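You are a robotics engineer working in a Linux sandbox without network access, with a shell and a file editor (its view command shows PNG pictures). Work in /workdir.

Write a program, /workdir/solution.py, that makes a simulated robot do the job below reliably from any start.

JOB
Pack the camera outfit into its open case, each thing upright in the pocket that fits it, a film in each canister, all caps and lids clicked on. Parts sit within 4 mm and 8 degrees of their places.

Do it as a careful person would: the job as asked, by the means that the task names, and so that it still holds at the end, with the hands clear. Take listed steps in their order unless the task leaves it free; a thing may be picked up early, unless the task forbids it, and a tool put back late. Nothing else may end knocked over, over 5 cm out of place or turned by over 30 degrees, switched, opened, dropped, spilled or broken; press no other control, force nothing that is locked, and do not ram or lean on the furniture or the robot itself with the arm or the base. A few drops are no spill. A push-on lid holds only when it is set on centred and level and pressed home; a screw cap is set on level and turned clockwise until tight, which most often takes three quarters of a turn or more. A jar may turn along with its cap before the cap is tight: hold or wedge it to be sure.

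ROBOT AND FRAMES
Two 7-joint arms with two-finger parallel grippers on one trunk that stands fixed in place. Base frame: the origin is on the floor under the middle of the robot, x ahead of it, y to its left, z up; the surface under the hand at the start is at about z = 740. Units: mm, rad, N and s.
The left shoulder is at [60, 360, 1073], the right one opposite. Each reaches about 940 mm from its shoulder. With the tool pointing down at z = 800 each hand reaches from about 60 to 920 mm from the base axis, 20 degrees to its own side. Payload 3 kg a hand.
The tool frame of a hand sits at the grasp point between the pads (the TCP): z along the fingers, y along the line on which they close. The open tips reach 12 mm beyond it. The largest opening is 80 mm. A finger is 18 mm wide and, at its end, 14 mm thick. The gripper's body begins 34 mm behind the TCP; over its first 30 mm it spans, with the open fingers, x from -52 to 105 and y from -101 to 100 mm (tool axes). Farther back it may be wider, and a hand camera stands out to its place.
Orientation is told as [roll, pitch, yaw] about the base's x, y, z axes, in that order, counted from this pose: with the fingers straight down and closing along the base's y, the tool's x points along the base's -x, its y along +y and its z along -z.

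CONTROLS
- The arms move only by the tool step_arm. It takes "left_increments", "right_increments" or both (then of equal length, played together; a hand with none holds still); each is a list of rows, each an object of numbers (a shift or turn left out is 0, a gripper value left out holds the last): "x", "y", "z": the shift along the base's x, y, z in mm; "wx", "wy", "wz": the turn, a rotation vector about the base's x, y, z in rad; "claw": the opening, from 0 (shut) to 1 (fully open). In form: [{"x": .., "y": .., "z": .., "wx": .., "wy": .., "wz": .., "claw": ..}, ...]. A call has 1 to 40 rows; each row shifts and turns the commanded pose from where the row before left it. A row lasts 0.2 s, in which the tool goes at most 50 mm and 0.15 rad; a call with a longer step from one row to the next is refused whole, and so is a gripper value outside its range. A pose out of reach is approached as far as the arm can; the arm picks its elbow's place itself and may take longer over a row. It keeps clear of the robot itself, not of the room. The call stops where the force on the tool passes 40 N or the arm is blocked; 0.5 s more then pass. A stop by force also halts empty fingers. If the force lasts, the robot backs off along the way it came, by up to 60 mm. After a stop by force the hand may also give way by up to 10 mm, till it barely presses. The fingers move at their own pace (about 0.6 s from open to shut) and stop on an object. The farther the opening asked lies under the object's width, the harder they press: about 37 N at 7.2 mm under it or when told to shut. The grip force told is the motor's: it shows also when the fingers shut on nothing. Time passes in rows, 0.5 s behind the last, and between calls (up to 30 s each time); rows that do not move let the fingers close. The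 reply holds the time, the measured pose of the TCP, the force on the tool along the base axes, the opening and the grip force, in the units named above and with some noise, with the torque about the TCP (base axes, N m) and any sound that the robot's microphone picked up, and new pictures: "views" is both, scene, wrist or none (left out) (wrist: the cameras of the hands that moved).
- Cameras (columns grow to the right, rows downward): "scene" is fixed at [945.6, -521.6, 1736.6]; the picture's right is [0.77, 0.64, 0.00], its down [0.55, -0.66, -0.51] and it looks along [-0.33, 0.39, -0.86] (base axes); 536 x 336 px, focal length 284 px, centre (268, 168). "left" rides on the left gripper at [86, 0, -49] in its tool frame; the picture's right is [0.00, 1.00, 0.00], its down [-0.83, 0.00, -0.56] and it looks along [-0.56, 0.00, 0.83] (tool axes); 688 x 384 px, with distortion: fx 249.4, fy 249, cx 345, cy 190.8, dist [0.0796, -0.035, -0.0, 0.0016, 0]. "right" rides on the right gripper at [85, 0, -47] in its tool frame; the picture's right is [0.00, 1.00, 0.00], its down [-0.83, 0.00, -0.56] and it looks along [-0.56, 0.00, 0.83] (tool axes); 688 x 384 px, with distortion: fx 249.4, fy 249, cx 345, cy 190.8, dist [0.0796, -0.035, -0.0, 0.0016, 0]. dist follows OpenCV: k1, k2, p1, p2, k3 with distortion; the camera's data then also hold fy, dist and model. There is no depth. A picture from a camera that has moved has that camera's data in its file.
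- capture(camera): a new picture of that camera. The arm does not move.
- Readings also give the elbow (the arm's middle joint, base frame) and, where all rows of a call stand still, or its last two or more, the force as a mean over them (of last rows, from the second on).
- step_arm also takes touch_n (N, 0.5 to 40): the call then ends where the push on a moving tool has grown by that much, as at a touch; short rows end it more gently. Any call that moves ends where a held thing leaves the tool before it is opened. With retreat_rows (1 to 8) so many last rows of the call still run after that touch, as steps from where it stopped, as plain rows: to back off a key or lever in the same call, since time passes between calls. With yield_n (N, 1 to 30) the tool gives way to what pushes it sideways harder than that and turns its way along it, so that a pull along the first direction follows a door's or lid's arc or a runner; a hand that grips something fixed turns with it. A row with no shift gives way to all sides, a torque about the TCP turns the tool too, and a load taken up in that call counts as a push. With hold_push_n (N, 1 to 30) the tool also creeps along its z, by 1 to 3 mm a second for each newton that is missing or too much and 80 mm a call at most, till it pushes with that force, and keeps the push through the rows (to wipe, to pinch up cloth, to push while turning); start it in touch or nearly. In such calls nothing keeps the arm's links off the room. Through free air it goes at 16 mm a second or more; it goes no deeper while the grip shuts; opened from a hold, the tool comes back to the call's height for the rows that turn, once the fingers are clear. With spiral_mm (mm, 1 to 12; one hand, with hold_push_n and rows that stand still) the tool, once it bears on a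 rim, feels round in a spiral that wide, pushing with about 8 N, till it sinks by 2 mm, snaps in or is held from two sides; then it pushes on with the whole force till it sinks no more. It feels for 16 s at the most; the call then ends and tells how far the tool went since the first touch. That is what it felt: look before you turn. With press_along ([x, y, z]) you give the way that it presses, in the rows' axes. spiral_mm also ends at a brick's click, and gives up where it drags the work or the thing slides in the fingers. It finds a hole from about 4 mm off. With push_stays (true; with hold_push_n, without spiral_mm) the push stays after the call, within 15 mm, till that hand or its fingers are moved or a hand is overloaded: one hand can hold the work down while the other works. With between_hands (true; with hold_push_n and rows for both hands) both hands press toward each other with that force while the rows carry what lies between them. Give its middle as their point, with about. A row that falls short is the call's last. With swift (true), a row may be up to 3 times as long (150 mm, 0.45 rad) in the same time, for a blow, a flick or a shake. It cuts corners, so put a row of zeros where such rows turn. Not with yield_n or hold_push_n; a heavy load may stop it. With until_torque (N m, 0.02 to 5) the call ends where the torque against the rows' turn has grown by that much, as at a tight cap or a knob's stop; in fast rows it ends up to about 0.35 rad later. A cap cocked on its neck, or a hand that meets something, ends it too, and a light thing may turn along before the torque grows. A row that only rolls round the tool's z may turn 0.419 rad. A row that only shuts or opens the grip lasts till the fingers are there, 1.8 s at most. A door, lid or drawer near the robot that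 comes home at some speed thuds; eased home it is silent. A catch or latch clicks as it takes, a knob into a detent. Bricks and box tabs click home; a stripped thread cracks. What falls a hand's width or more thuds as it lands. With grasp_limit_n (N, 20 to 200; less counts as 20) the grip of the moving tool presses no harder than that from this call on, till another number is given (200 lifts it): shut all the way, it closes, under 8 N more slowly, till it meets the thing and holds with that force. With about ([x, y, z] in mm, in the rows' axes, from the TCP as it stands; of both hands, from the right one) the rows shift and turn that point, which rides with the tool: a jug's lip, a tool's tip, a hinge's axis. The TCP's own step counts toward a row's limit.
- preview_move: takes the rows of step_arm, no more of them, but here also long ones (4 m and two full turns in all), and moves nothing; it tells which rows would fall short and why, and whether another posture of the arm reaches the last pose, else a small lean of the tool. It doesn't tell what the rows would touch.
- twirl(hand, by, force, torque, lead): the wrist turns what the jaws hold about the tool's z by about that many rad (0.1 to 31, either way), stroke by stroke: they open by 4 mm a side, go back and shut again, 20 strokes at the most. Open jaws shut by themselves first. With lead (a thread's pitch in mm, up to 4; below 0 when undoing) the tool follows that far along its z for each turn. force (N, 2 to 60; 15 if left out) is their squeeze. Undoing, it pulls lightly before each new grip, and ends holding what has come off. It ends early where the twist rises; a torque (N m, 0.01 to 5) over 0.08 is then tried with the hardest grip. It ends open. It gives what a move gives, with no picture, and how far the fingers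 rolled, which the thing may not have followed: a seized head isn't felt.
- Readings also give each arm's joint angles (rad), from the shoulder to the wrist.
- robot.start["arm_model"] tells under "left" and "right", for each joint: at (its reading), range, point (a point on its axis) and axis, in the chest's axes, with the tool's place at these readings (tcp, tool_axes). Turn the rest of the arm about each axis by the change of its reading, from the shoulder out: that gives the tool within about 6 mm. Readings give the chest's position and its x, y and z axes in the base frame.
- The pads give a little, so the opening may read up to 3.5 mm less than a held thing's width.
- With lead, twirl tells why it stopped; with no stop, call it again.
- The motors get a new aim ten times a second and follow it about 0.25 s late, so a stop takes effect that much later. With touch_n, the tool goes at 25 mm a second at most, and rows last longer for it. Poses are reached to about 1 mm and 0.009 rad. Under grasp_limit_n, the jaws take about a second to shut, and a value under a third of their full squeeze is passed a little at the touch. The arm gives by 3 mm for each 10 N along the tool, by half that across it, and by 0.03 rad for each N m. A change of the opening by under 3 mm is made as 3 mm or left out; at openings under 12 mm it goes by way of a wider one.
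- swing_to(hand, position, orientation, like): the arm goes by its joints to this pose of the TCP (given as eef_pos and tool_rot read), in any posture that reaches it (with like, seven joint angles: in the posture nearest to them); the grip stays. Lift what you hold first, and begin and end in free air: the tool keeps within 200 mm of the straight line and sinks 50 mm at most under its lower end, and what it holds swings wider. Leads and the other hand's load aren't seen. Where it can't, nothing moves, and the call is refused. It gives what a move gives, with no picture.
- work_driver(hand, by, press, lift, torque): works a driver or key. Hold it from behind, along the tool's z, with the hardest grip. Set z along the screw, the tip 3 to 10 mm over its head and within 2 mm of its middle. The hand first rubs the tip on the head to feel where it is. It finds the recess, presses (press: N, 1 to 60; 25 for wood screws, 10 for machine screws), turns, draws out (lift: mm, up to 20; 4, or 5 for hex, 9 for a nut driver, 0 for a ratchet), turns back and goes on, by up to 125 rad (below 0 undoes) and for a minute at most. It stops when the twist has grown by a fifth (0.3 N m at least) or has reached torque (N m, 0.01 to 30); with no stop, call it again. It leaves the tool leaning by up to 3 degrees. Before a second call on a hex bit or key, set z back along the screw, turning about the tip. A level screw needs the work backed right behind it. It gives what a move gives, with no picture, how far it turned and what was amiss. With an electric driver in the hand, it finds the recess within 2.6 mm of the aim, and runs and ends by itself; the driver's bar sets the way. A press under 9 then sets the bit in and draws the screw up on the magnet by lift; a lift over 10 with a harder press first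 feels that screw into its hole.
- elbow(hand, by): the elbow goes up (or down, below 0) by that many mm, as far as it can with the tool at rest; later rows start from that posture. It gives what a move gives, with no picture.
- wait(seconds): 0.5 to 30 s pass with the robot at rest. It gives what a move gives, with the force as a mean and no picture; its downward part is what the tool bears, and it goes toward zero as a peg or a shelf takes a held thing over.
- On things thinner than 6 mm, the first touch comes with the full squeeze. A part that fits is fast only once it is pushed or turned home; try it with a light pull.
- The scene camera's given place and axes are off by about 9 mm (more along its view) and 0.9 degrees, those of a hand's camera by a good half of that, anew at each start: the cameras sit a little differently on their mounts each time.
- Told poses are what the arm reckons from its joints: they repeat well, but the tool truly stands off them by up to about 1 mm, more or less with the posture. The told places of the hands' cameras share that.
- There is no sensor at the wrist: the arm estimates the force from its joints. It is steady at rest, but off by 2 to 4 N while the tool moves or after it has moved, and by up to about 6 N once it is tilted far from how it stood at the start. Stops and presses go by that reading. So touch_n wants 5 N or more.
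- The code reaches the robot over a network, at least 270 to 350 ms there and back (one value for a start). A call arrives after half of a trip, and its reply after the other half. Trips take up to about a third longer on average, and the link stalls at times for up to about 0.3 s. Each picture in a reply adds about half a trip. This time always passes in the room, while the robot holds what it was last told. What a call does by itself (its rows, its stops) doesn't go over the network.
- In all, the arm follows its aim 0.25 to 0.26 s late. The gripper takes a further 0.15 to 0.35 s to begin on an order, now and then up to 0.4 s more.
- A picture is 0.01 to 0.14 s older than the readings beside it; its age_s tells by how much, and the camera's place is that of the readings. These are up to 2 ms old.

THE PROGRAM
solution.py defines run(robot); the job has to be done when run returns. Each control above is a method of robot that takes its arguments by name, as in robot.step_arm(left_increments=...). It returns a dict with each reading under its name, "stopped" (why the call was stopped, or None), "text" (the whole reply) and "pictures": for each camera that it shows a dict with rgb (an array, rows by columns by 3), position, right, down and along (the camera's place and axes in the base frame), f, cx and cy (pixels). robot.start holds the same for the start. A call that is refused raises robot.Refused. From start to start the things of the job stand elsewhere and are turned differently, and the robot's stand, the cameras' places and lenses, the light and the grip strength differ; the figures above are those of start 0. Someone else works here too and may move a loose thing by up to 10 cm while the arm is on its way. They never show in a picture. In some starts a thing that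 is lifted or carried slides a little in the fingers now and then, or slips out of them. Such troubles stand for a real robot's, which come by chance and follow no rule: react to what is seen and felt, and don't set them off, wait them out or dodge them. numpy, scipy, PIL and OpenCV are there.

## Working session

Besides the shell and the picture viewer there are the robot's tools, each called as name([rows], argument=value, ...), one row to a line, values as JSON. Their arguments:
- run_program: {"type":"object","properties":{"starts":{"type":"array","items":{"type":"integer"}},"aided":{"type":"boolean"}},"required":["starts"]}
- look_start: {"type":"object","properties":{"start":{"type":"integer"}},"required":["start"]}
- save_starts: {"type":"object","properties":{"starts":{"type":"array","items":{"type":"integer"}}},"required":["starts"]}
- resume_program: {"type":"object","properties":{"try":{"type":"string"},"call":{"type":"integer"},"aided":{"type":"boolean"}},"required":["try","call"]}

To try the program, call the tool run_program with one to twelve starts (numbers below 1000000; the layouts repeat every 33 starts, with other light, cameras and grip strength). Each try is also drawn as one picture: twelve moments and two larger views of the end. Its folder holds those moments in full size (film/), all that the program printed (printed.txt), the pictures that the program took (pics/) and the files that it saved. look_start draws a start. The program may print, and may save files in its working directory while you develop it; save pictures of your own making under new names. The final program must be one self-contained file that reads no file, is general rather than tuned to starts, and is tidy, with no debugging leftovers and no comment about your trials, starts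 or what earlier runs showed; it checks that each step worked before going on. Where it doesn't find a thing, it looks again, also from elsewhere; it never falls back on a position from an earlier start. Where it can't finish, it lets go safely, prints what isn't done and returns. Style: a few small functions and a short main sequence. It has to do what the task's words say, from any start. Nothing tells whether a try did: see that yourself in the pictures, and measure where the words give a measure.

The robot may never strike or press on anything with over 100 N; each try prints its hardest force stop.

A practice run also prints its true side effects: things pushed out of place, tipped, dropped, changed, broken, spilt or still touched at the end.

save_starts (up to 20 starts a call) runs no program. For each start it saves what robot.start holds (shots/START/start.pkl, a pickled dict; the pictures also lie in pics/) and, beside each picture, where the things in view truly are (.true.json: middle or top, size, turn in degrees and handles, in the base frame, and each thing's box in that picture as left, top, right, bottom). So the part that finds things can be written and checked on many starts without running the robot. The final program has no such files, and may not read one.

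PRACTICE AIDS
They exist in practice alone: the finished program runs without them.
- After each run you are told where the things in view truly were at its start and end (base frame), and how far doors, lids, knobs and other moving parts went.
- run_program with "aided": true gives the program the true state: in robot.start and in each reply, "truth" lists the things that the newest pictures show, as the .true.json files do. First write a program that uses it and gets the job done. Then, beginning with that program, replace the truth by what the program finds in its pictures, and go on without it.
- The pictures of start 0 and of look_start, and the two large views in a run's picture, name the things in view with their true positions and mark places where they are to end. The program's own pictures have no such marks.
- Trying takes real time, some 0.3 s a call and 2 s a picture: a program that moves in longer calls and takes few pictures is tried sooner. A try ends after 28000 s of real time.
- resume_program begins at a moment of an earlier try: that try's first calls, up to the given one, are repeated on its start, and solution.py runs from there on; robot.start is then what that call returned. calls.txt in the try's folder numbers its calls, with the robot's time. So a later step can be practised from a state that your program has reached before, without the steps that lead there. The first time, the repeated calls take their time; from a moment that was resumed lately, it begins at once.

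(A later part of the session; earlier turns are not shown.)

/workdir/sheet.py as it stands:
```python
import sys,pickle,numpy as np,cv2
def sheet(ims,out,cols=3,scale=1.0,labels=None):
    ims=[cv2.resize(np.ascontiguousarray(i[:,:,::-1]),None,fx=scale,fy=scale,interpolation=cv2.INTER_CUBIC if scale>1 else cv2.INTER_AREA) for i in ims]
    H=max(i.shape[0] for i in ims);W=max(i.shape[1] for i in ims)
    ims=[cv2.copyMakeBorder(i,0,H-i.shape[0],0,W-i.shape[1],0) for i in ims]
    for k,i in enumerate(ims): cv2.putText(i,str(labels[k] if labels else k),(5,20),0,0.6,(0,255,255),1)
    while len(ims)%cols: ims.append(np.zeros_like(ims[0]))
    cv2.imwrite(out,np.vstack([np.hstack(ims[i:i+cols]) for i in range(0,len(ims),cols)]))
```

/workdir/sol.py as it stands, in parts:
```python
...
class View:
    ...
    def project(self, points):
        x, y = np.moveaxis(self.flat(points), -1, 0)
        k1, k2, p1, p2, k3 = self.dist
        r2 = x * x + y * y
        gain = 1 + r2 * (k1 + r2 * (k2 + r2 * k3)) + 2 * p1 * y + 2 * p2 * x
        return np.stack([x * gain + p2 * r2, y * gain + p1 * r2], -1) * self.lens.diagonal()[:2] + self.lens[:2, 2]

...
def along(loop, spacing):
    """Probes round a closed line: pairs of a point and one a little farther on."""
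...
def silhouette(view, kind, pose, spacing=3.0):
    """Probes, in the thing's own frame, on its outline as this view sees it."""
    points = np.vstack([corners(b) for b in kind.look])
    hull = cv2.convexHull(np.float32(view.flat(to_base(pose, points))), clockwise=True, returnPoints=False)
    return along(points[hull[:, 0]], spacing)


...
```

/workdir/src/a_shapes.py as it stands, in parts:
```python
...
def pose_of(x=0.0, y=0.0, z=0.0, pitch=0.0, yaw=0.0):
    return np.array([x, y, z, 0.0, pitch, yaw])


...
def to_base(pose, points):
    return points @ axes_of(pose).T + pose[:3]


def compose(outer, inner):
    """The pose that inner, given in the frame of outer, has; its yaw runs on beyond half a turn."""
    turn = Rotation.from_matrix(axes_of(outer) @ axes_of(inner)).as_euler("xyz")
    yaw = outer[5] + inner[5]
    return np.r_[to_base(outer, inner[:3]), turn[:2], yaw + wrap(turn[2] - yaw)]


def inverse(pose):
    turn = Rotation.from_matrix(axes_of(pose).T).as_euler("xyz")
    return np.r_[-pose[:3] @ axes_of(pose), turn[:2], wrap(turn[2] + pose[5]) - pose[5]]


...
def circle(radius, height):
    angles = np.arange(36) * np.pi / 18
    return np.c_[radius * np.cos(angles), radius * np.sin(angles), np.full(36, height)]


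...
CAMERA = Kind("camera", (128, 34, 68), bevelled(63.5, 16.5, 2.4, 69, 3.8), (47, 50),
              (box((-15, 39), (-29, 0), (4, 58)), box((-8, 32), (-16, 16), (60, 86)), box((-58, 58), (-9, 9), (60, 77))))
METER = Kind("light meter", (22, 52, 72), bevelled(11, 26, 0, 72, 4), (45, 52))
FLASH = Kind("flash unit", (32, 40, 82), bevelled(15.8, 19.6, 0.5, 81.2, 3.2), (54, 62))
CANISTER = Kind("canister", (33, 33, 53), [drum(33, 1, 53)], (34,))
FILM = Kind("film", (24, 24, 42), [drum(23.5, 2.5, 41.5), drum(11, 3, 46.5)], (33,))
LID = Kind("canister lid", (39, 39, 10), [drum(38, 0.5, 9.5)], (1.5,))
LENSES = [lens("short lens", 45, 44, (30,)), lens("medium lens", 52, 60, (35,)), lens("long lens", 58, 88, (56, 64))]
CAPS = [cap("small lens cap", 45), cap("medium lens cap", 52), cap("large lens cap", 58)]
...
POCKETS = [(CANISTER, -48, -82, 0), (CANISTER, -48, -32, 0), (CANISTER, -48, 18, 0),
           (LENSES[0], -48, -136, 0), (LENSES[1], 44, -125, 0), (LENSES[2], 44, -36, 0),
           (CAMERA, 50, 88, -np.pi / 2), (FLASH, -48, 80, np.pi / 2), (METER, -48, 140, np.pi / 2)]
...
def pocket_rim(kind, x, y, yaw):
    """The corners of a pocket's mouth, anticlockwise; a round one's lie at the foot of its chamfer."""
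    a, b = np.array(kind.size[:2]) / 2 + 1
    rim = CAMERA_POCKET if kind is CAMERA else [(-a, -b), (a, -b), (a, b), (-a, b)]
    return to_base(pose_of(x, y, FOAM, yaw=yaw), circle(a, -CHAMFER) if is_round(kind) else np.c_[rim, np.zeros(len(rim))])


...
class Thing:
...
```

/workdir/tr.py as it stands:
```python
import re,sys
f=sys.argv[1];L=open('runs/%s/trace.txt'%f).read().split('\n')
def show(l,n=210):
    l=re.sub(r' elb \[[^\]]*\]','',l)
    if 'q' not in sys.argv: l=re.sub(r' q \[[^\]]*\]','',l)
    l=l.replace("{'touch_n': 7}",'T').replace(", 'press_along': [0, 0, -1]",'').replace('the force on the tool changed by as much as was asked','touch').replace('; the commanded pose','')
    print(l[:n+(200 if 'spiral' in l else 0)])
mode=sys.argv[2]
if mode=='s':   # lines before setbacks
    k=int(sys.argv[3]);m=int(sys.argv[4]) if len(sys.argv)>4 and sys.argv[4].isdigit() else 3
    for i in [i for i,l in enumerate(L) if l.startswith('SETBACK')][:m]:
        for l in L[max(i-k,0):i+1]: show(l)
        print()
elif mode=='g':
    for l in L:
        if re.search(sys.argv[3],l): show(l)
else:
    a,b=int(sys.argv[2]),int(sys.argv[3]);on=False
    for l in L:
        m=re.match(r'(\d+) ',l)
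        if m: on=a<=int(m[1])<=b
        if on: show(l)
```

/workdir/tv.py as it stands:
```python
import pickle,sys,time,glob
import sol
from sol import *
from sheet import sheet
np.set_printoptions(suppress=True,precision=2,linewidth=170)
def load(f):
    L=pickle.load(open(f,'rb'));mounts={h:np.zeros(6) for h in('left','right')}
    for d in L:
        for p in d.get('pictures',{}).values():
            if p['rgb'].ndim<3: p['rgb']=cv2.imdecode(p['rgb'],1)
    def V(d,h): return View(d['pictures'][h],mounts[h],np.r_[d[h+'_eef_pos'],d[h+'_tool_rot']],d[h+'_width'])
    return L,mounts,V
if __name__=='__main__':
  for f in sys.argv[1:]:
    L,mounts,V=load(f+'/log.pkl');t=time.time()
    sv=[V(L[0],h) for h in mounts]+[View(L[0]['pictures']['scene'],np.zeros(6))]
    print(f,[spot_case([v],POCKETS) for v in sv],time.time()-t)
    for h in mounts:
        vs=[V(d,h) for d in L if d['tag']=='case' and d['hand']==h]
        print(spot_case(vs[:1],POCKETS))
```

View /workdir/runs/014_start19/film.png

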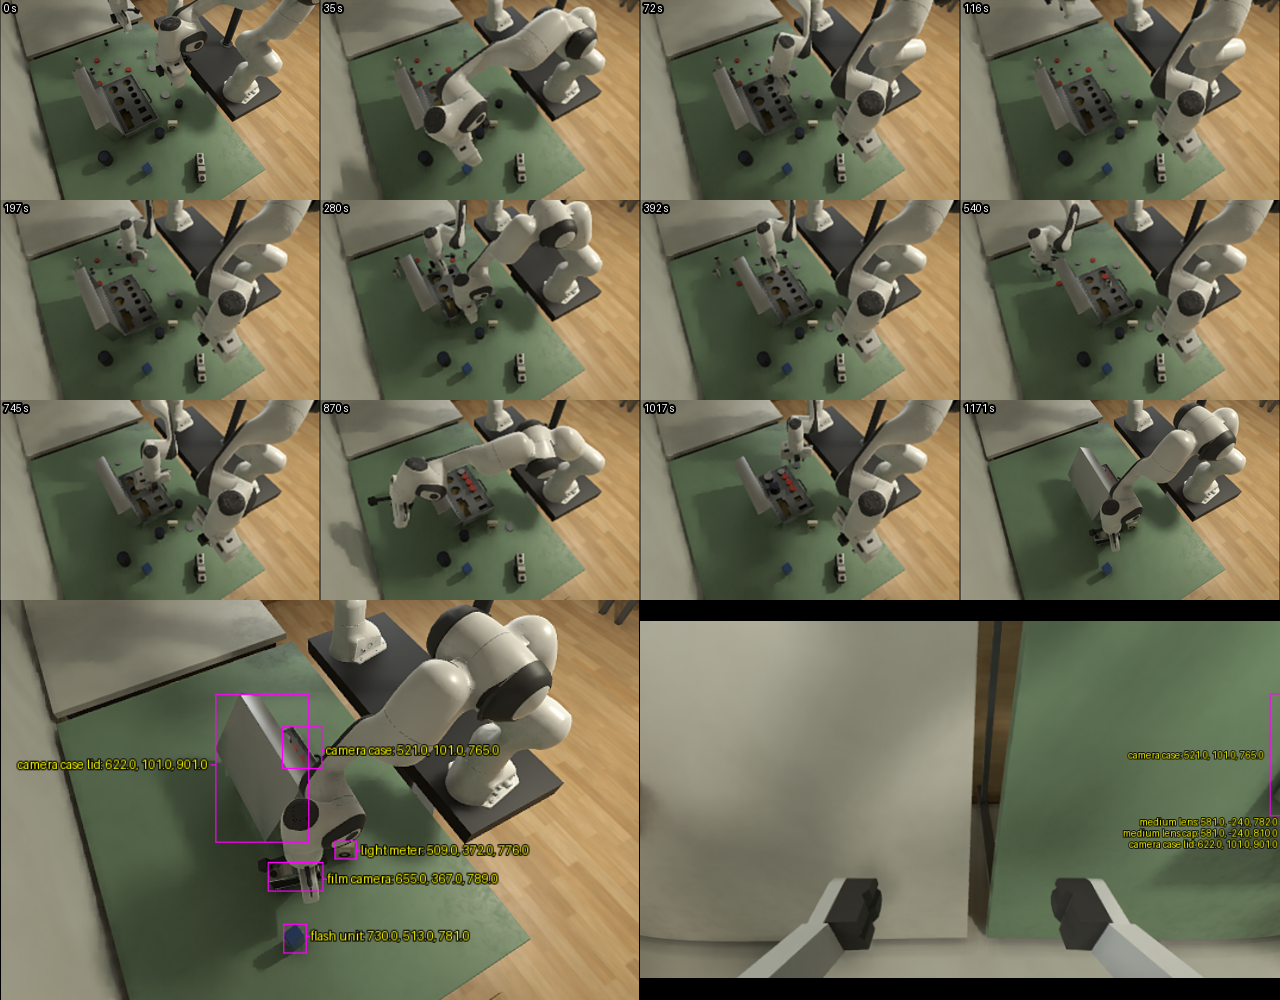

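```bash
cd /workdir; grep -n 'PACK camera' runs/014_start{4,18,19}/trace.txt; for s in 18 19; do n=$(grep -n 'PACK camera' runs/014_start$s/trace.txt | tail -1 | cut -d: -f1); a=$(tail -n +$n runs/014_start$s/trace.txt | sed -n 2p | cut -d' ' -f1); python tr.py 014_start$s $((a+7)) $((a+40)) | cut -c1-330; done
```

```text
runs/014_start4/trace.txt:550:PACK camera [625. 433.] left [59.    0.    0.    3.14] 4.0 3.6
runs/014_start4/trace.txt:573:PACK camera [660. 348.] left [59.    0.    0.    3.14] 4.0 3.6
runs/014_start18/trace.txt:575:PACK camera [657. 369.] left [59.    0.    0.    3.14] 4.0 3.6
runs/014_start18/trace.txt:612:PACK camera [657. 369.] left [59.    0.    0.    3.14] 4.0 3.6
runs/014_start19/trace.txt:729:PACK camera [508. 629.] left [59.    0.    0.    3.14] 4.0 3.6
runs/014_start19/trace.txt:753:PACK camera [612. 396.] left [59.    0.    0.    3.14] 4.0 3.6
507 capture left log 151 shut:camera
508 888.2 l 4   [654.1, 337.6, 839.4] [-0.002, -0.005, -1.576] F [-0.8, -0.3, -5.7] w 34.1  ['stops so far: 1, the hardest at 44 N']
509 capture left log 152 lifted:camera
held [16.251  2.321  0.077 -0.     0.    -0.034] 0.13
510 890.3 l 1 {'hand': 'left', 'by': 200}  [655.0, 338.4, 839.5] [-0.002, -0.005, -1.574] F [-0.7, 0.4, -4.3] w 34.1  ['stops so far: 1, the hardest at 44 N']
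511 891.4 l 1   [654.5, 338.4, 859.2] [0.0, 0.0, -1.574] F [0.6, 0.7, -6.9] w 34.1  ['stops so far: 1, the hardest at 44 N']
512 900.2 l 40   [658.6, 202.1, 895.5] [0.0, 0.002, 1.567] F [0.4, 0.1, -5.1] w 34.1  ['stops so far: 1, the hardest at 44 N']
513 capture left log 153 seat:camera
514 902.7 l 1 {'hand': 'left', 'by': 200}  [659.1, 201.1, 895.9] [0.0, -0.004, 1.574] F [0.6, 0.0, -4.9] w 34.1  ['stops so far: 1, the hardest at 44 N']
515 904.3 l 4   [616.5, 242.1, 869.5] [0.002, -0.004, 1.574] F [0.8, -0.4, -4.3] w 34.1  ['stops so far: 1, the hardest at 44 N']
516 905.5 l 1 {'hand': 'left', 'by': 200}  [617.0, 242.2, 869.8] [0.002, -0.004, 1.574] F [0.1, 0.5, -4.7] w 34.1  ['stops so far: 1, the hardest at 44 N']
517 907.4 l 5   [704.3, 202.5, 850.4] [0.0, -0.004, 1.574] F [1.1, 0.9, -4.8] w 34.1  ['stops so far: 1, the hardest at 44 N']
518 capture left log 154 seat:camera
track [-0.376 -0.114 -0.088  0.     0.    -0.005] 37 37
519 909.1 l 1   [704.5, 201.1, 847.3] [0.003, 0.003, 1.564] F [2.5, -0.6, -4.3] w 34.1  ['stops so far: 1, the hardest at 44 N']
520 910.1 l 1   [707.7, 200.5, 846.9] [0.003, 0.0, 1.566] F [2.0, 0.8, -5.1] w 34.1  ['stops so far: 1, the hardest at 44 N']
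settled [ 0.227  0.225 35.795  0.003  0.     0.001]
521 911.9 l 10 T  [708.1, 200.5, 837.2] [0.005, 0.004, 1.566] F [0.7, 0.1, -4.6] w 34.1 stopped in row 5 (left hand): touch now li ['stops so far: 1, the hardest at 44 N']
lowered [ 0.627  0.225 26.095  0.005  0.004  0.001]
522 916.6 l 12 {'hold_push_n': 10, 'spiral_mm': 5}  [708.4, 205.4, 820.0] [0.031, 0.141, 1.557] F [1.4, 0.8, -0.5] w 34.1 stopped in row 12 (left hand): it sank and bears again, or is held from two sides is now t ['the left tool went since the first touch: [0.4, 4.1, -14.1]', 'stops so far: 1, the hardest at 44 N']
seated False [ 0.927  5.125  8.895  0.031  0.141 -0.008]
SETBACK the camera did not go home
523 918.4 l 5   [708.5, 205.7, 859.8] [0.033, 0.143, 1.555] F [0.1, -0.1, -4.2] w 34.1  ['stops so far: 1, the hardest at 44 N']
Traceback (most recent call last):
  File "solution.py", line 1075, in run
    fill(world, world.todo[0])
    ~~~~^^^^^^^^^^^^^^^^^^^^^^
  File "solution.py", line 1048, in fill
    return insert(world, pick_up(world, thing, grip, take), seat, put)
  File "solution.py", line 897, in insert
    raise Setback(f"the {seat.kind.name} did not go home")
<run_path>.Setback: the camera did not go home

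During handling of the above exception, another exception occurred:

Traceback (most recent call last):
  File "solution.py", line 1151, in run
    _run(SPY)
    ~~~~^^^^^
  File "solution.py", line 1080, in run
    recover(world)
    ~~~~~~~^^^^^^^
  File "solution.py", line 1063, in recover
    set_down(world, arm, next(free_spots(world, thing, grip, list(grips(arm.kind, [0])), [])))
    ~~~~~~~~^^^^^^^^^^^^^^^^^^^^^^^^^^^^^^^^^^^^^^^^^^^^^^^^^^^^^^^^^^^^^^^^^^^^^^^^^^^^^^^^^^
  File "solution.py", line 845, in set_down
    arm.travel(goal + UP, world.blocks())
    ~~~~~~~~~~^^^^^^^^^^^^^^^^^^^^^^^^^^^
  File "solution.py", line 680, in travel
    raise Setback(f"the {self.side} hand has no way to {goal[:3].round()}")
<run_path>.Setback: the left hand has no way to [682. 337. 839.]

real 1180.0671725273132 cpu 60.09148986

615 1111.4 l 5   [611.7, 423.7, 839.1] [0.0, -0.005, 1.571] F [-0.1, -0.5, -5.9] w 34.1  ['stops so far: 2, the hardest at 40 N']
616 capture left log 164 lifted:camera
held [-2.334  0.363 -0.012  0.    -0.     0.002] 0.46
617 1113.8 l 4   [561.7, 423.9, 883.2] [0.0, -0.005, 1.571] F [1.1, 0.5, -5.2] w 34.1  ['stops so far: 2, the hardest at 40 N']
618 1116.6 l 10   [549.6, 233.1, 896.0] [-0.004, 0.0, 1.571] F [0.4, -0.4, -5.3] w 34.1  ['stops so far: 2, the hardest at 40 N']
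619 capture left log 165 seat:camera
620 1118.6 l 3   [520.0, 272.6, 870.2] [-0.004, 0.0, 1.573] F [0.0, -0.4, -4.2] w 34.1  ['stops so far: 2, the hardest at 40 N']
621 1120.5 l 5   [595.2, 232.0, 851.1] [-0.004, 0.0, 1.571] F [-0.2, -2.0, -3.9] w 34.1  ['stops so far: 2, the hardest at 40 N']
622 capture left log 166 seat:camera
track [-0.243 -0.518 -0.034  0.     0.     0.001] 45 52
623 1122.3 l 1   [594.6, 231.8, 847.6] [-0.004, 0.0, 1.571] F [0.4, -1.1, -4.8] w 34.1  ['stops so far: 2, the hardest at 40 N']
624 1123.4 l 1   [595.3, 233.8, 847.2] [0.002, 0.003, 1.573] F [-0.8, -0.3, -3.9] w 34.1  ['stops so far: 2, the hardest at 40 N']
625 1124.4 l 1   [594.9, 232.5, 846.6] [0.0, -0.002, 1.571] F [-0.8, -1.0, -4.8] w 34.1  ['stops so far: 2, the hardest at 40 N']
settled [-0.224 -0.228 36.026  0.    -0.002  0.001]
626 1126.0 l 10 T  [596.0, 232.4, 838.8] [0.0, 0.0, 1.571] F [0.9, -0.8, -2.4] w 34.1 stopped in row 4 (left hand): touch now li ['stops so far: 2, the hardest at 40 N']
lowered [ 0.876 -0.328 28.226  0.     0.     0.001]
627 1143.4 l 12 {'hold_push_n': 10, 'spiral_mm': 5}  [594.9, 230.8, 837.4] [0.007, -0.003, 1.602] F [-2.2, 1.7, 3.9] w 34.1  ['the left tool went since the first touch: [-0.9, -1.3, -1.0]', 'stops so far: 2, the hardest at 40 N']
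seated False [-0.224 -1.928 26.826  0.007 -0.003  0.032]
SETBACK the camera did not go home
628 1145.2 l 5   [591.8, 229.6, 864.1] [0.047, -0.018, 1.625] F [-2.4, -3.9, -23.4] w 34.1  ['stops so far: 2, the hardest at 40 N']
629 1148.0 l 5   [519.6, 269.6, 875.8] [0.054, -0.028, 1.621] F [-2.3, -6.4, -25.0] w 34.1  ['stops so far: 2, the hardest at 40 N']
630 1156.8 l 40   [556.1, 325.6, 900.3] [-0.03, 0.011, -0.902] F [0.2, -1.1, -5.3] w 34.1  ['stops so far: 2, the hardest at 40 N']
631 1165.8 l 40   [580.5, 381.8, 912.6] [0.005, 0.0, 2.825] F [1.1, -1.2, -5.7] w 34.1  ['stops so far: 2, the hardest at 40 N']
632 1167.7 l 5   [631.1, 381.5, 838.8] [0.003, 0.001, 2.825] F [0.0, -0.3, -3.8] w 34.1  ['stops so far: 2, the hardest at 40 N']
633 1170.6 l 12 T  [630.8, 381.7, 807.8] [0.004, 0.009, 2.824] F [0.8, -2.1, -4.8] w 34.1 stopped in row 11 (left hand): touch now l ['the left forearm leant on something, up to 18 N', 'stops so far: 2, the har
Traceback (most recent call last):
  File "solution.py", line 1075, in run
    fill(world, world.todo[0])
    ~~~~^^^^^^^^^^^^^^^^^^^^^^
  File "solution.py", line 1048, in fill
    return insert(world, pick_up(world, thing, grip, take), seat, put)
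  File "solution.py", line 897, in insert
    raise Setback(f"the {seat.kind.name} did not go home")
<run_path>.Setback: the camera did not go home

During handling of the above exception, another exception occurred:

Traceback (most recent call last):
  File "solution.py", line 1151, in run
    _run(SPY)
    ~~~~^^^^^
  File "solution.py", line 1080, in run
    recover(world)
    ~~~~~~~^^^^^^^
  File "solution.py", line 1063, in recover
    set_down(world, arm, next(free_spots(world, thing, grip, list(grips(arm.kind, [0])), [])))
    ~~~~~~~~^^^^^^^^^^^^^^^^^^^^^^^^^^^^^^^^^^^^^^^^^^^^^^^^^^^^^^^^^^^^^^^^^^^^^^^^^^^^^^^^^^
  File "solution.py", line 848, in set_down
    raise Setback(f"the {thing.kind.name} met something above the mat")
<run_path>.Setback: the camera met something above the mat

real 1584.7750182151794 cpu 81.413150814
```

```bash
cd /workdir; cat > ov.py <<'E'
from tv import *
KINDS={k.name:k for k in [CAMERA,METER,FLASH,CANISTER,FILM,LID,*LENSES,*CAPS]}
NAMES={'camera':'film camera','canister':'film canister','film':'film roll'}
def view(d,m,V):
    for h in m: m[h][:]=d['extra']['mounts'][h]
    return V(d,d['hand'])
def true_of(d,name,near=None):
    T=[t for t in d.get('truth',[]) if t['name']==NAMES.get(name,name)]
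    if not T: return None
    t=min(T,key=lambda t:np.linalg.norm(np.array(t['centre'])-d[d['hand']+'_eef_pos']))
    p=pose_of(*t['centre'][:2],t['centre'][2]-t['size'][2]/2,yaw=np.radians(t['yaw']))
    if name=='camera': p[:3]=to_base(p,np.array([0,6.,0]))
    return p,t.get('tilt')
def draw(d,v,things,scale=1,gain=1.3,pockets=None):
    im=np.clip(d['pictures'][d['hand']]['rgb']*float(gain),0,255).astype(np.uint8);im=cv2.resize(im,None,fx=scale,fy=scale,interpolation=cv2.INTER_CUBIC)
    for t,c in things:
        for q in v.project(to_base(t.pose,silhouette(v,t.kind,t.pose)[0])): cv2.circle(im,tuple(((q+.5)*scale).astype(int)),1,c,-1)
    if pockets is not None:
        for p in POCKETS:
            for q in v.project(to_base(pockets,along(pocket_rim(*p),4.)[0])): cv2.circle(im,tuple(((q+.5)*scale).astype(int)),1,(0,255,255),-1)
    return im
if __name__=='__main__':
    out=[];lab=[]
    for a in sys.argv[1:]:
        f,ids=a.split(':');L,m,V=load('runs/%s/log.pkl'%f)
        for i in map(int,ids.split(',')):
            d=L[i];v=view(d,m,V);e=d['extra'];th=[]
            if d['hand'] in e['holds']: n,h=e['holds'][d['hand']];th=[(Thing(KINDS[n],compose(v.tool,inverse(h))),(255,0,0))]
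            elif e['thing'] and e['thing'][1][2]>700: n=e['thing'][0];th=[(Thing(KINDS[n],e['thing'][1]),(255,0,0))]
            if th: print(f,i,d['tag'],'believed',th[0][0].pose,'true',true_of(d,n))
            out.append(draw(d,v,th,pockets=e['case']));lab.append('%s %d %s'%(f[4:],i,d['tag']))
    sheet(out,'view/a.png',3 if len(out)>4 else 2,1.0 if len(out)<=4 else .85,lab)
E
grep -E 'capture.*camera' runs/014_start{4,18,19}/trace.txt | awk '{printf "%s %s %s; ",substr($1,10,7),$5,$6}'; echo; python tr.py 014_start18 g 'limit' ; python ov.py 014_start18:134,150,151,152,153,154 014_start19:162,164,166
```

```text
start4/ 127 hover:camera; start4/ 128 shut:camera; start4/ 129 lifted:camera; start4/ 130 seat:camera; start4/ 131 hover:camera; start4/ 132 shut:camera; start4/ 133 lifted:camera; start4/ 134 seat:camera; start4/ 135 seat:camera; start4/ 136 after:camera; start18 140 hover:camera; start18 141 hover:camera; start18 142 hover:camera; start18 143 hover:camera; start18 144 hover:camera; start18 145 hover:camera; start18 146 hover:camera; start18 147 hover:camera; start18 148 hover:camera; start18 149 hover:camera; start18 150 hover:camera; start18 151 shut:camera; start18 152 lifted:camera; start18 153 seat:camera; start18 154 seat:camera; start19 158 hover:camera; start19 159 shut:camera; start19 160 lifted:camera; start19 161 seat:camera; start19 162 hover:camera; start19 163 shut:camera; start19 164 lifted:camera; start19 165 seat:camera; start19 166 seat:camera; 
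357 627.2 l 12 {'hold_push_n': 30}  [610.4, -53.0, 799.9] [-0.002, -0.004, -1.201] F [-0.6, 0.2, 2.2] w 44.4 stopped in row 5 (left hand): the force on the tool passed its limit at 44 N (the readings are from a
014_start18 134 hover:large lens cap believed [ 621.48 -287.    740.      0.      0.      0.  ] true (array([ 621.  , -286.  ,  740.  ,    0.  ,    0.  ,    0.99]), 0)
014_start18 150 hover:camera believed [656.78 369.24 740.     0.     0.     1.56] true (array([656.  , 369.1 , 740.  ,   0.  ,   0.  ,   1.55]), 0)
014_start18 151 shut:camera believed [654.69 365.4  740.     0.     0.    -4.72] true (array([655.  , 369.  , 740.  ,   0.  ,   0.  ,   1.57]), 0)
014_start18 152 lifted:camera believed [654.13 365.3  779.96   0.     0.01  -4.72] true (array([654.  , 369.  , 780.  ,   0.  ,   0.  ,   1.57]), 0)
014_start18 153 seat:camera believed [658.49 173.98 836.26   0.    -0.    -1.57] true (array([658.  , 171.  , 836.  ,   0.  ,   0.  ,  -1.57]), 0)
014_start18 154 seat:camera believed [704.39 174.74 790.99  -0.     0.    -1.57] true (array([704.  , 171.  , 791.  ,   0.  ,   0.  ,  -1.57]), 0)
014_start19 162 hover:camera believed [612.   396.   740.     0.     0.    -1.57] true (array([613.  , 396.  , 740.  ,   0.  ,   0.  ,  -1.57]), 0)
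014_start19 164 lifted:camera believed [611.71 396.   779.96   0.     0.01  -1.57] true (array([612.  , 396.  , 780.  ,   0.  ,   0.  ,  -1.57]), 0)
014_start19 166 seat:camera believed [595.08 201.67 792.1    0.     0.    -1.57] true (array([596.  , 204.  , 792.  ,   0.  ,   0.  ,  -1.57]), 0)
```

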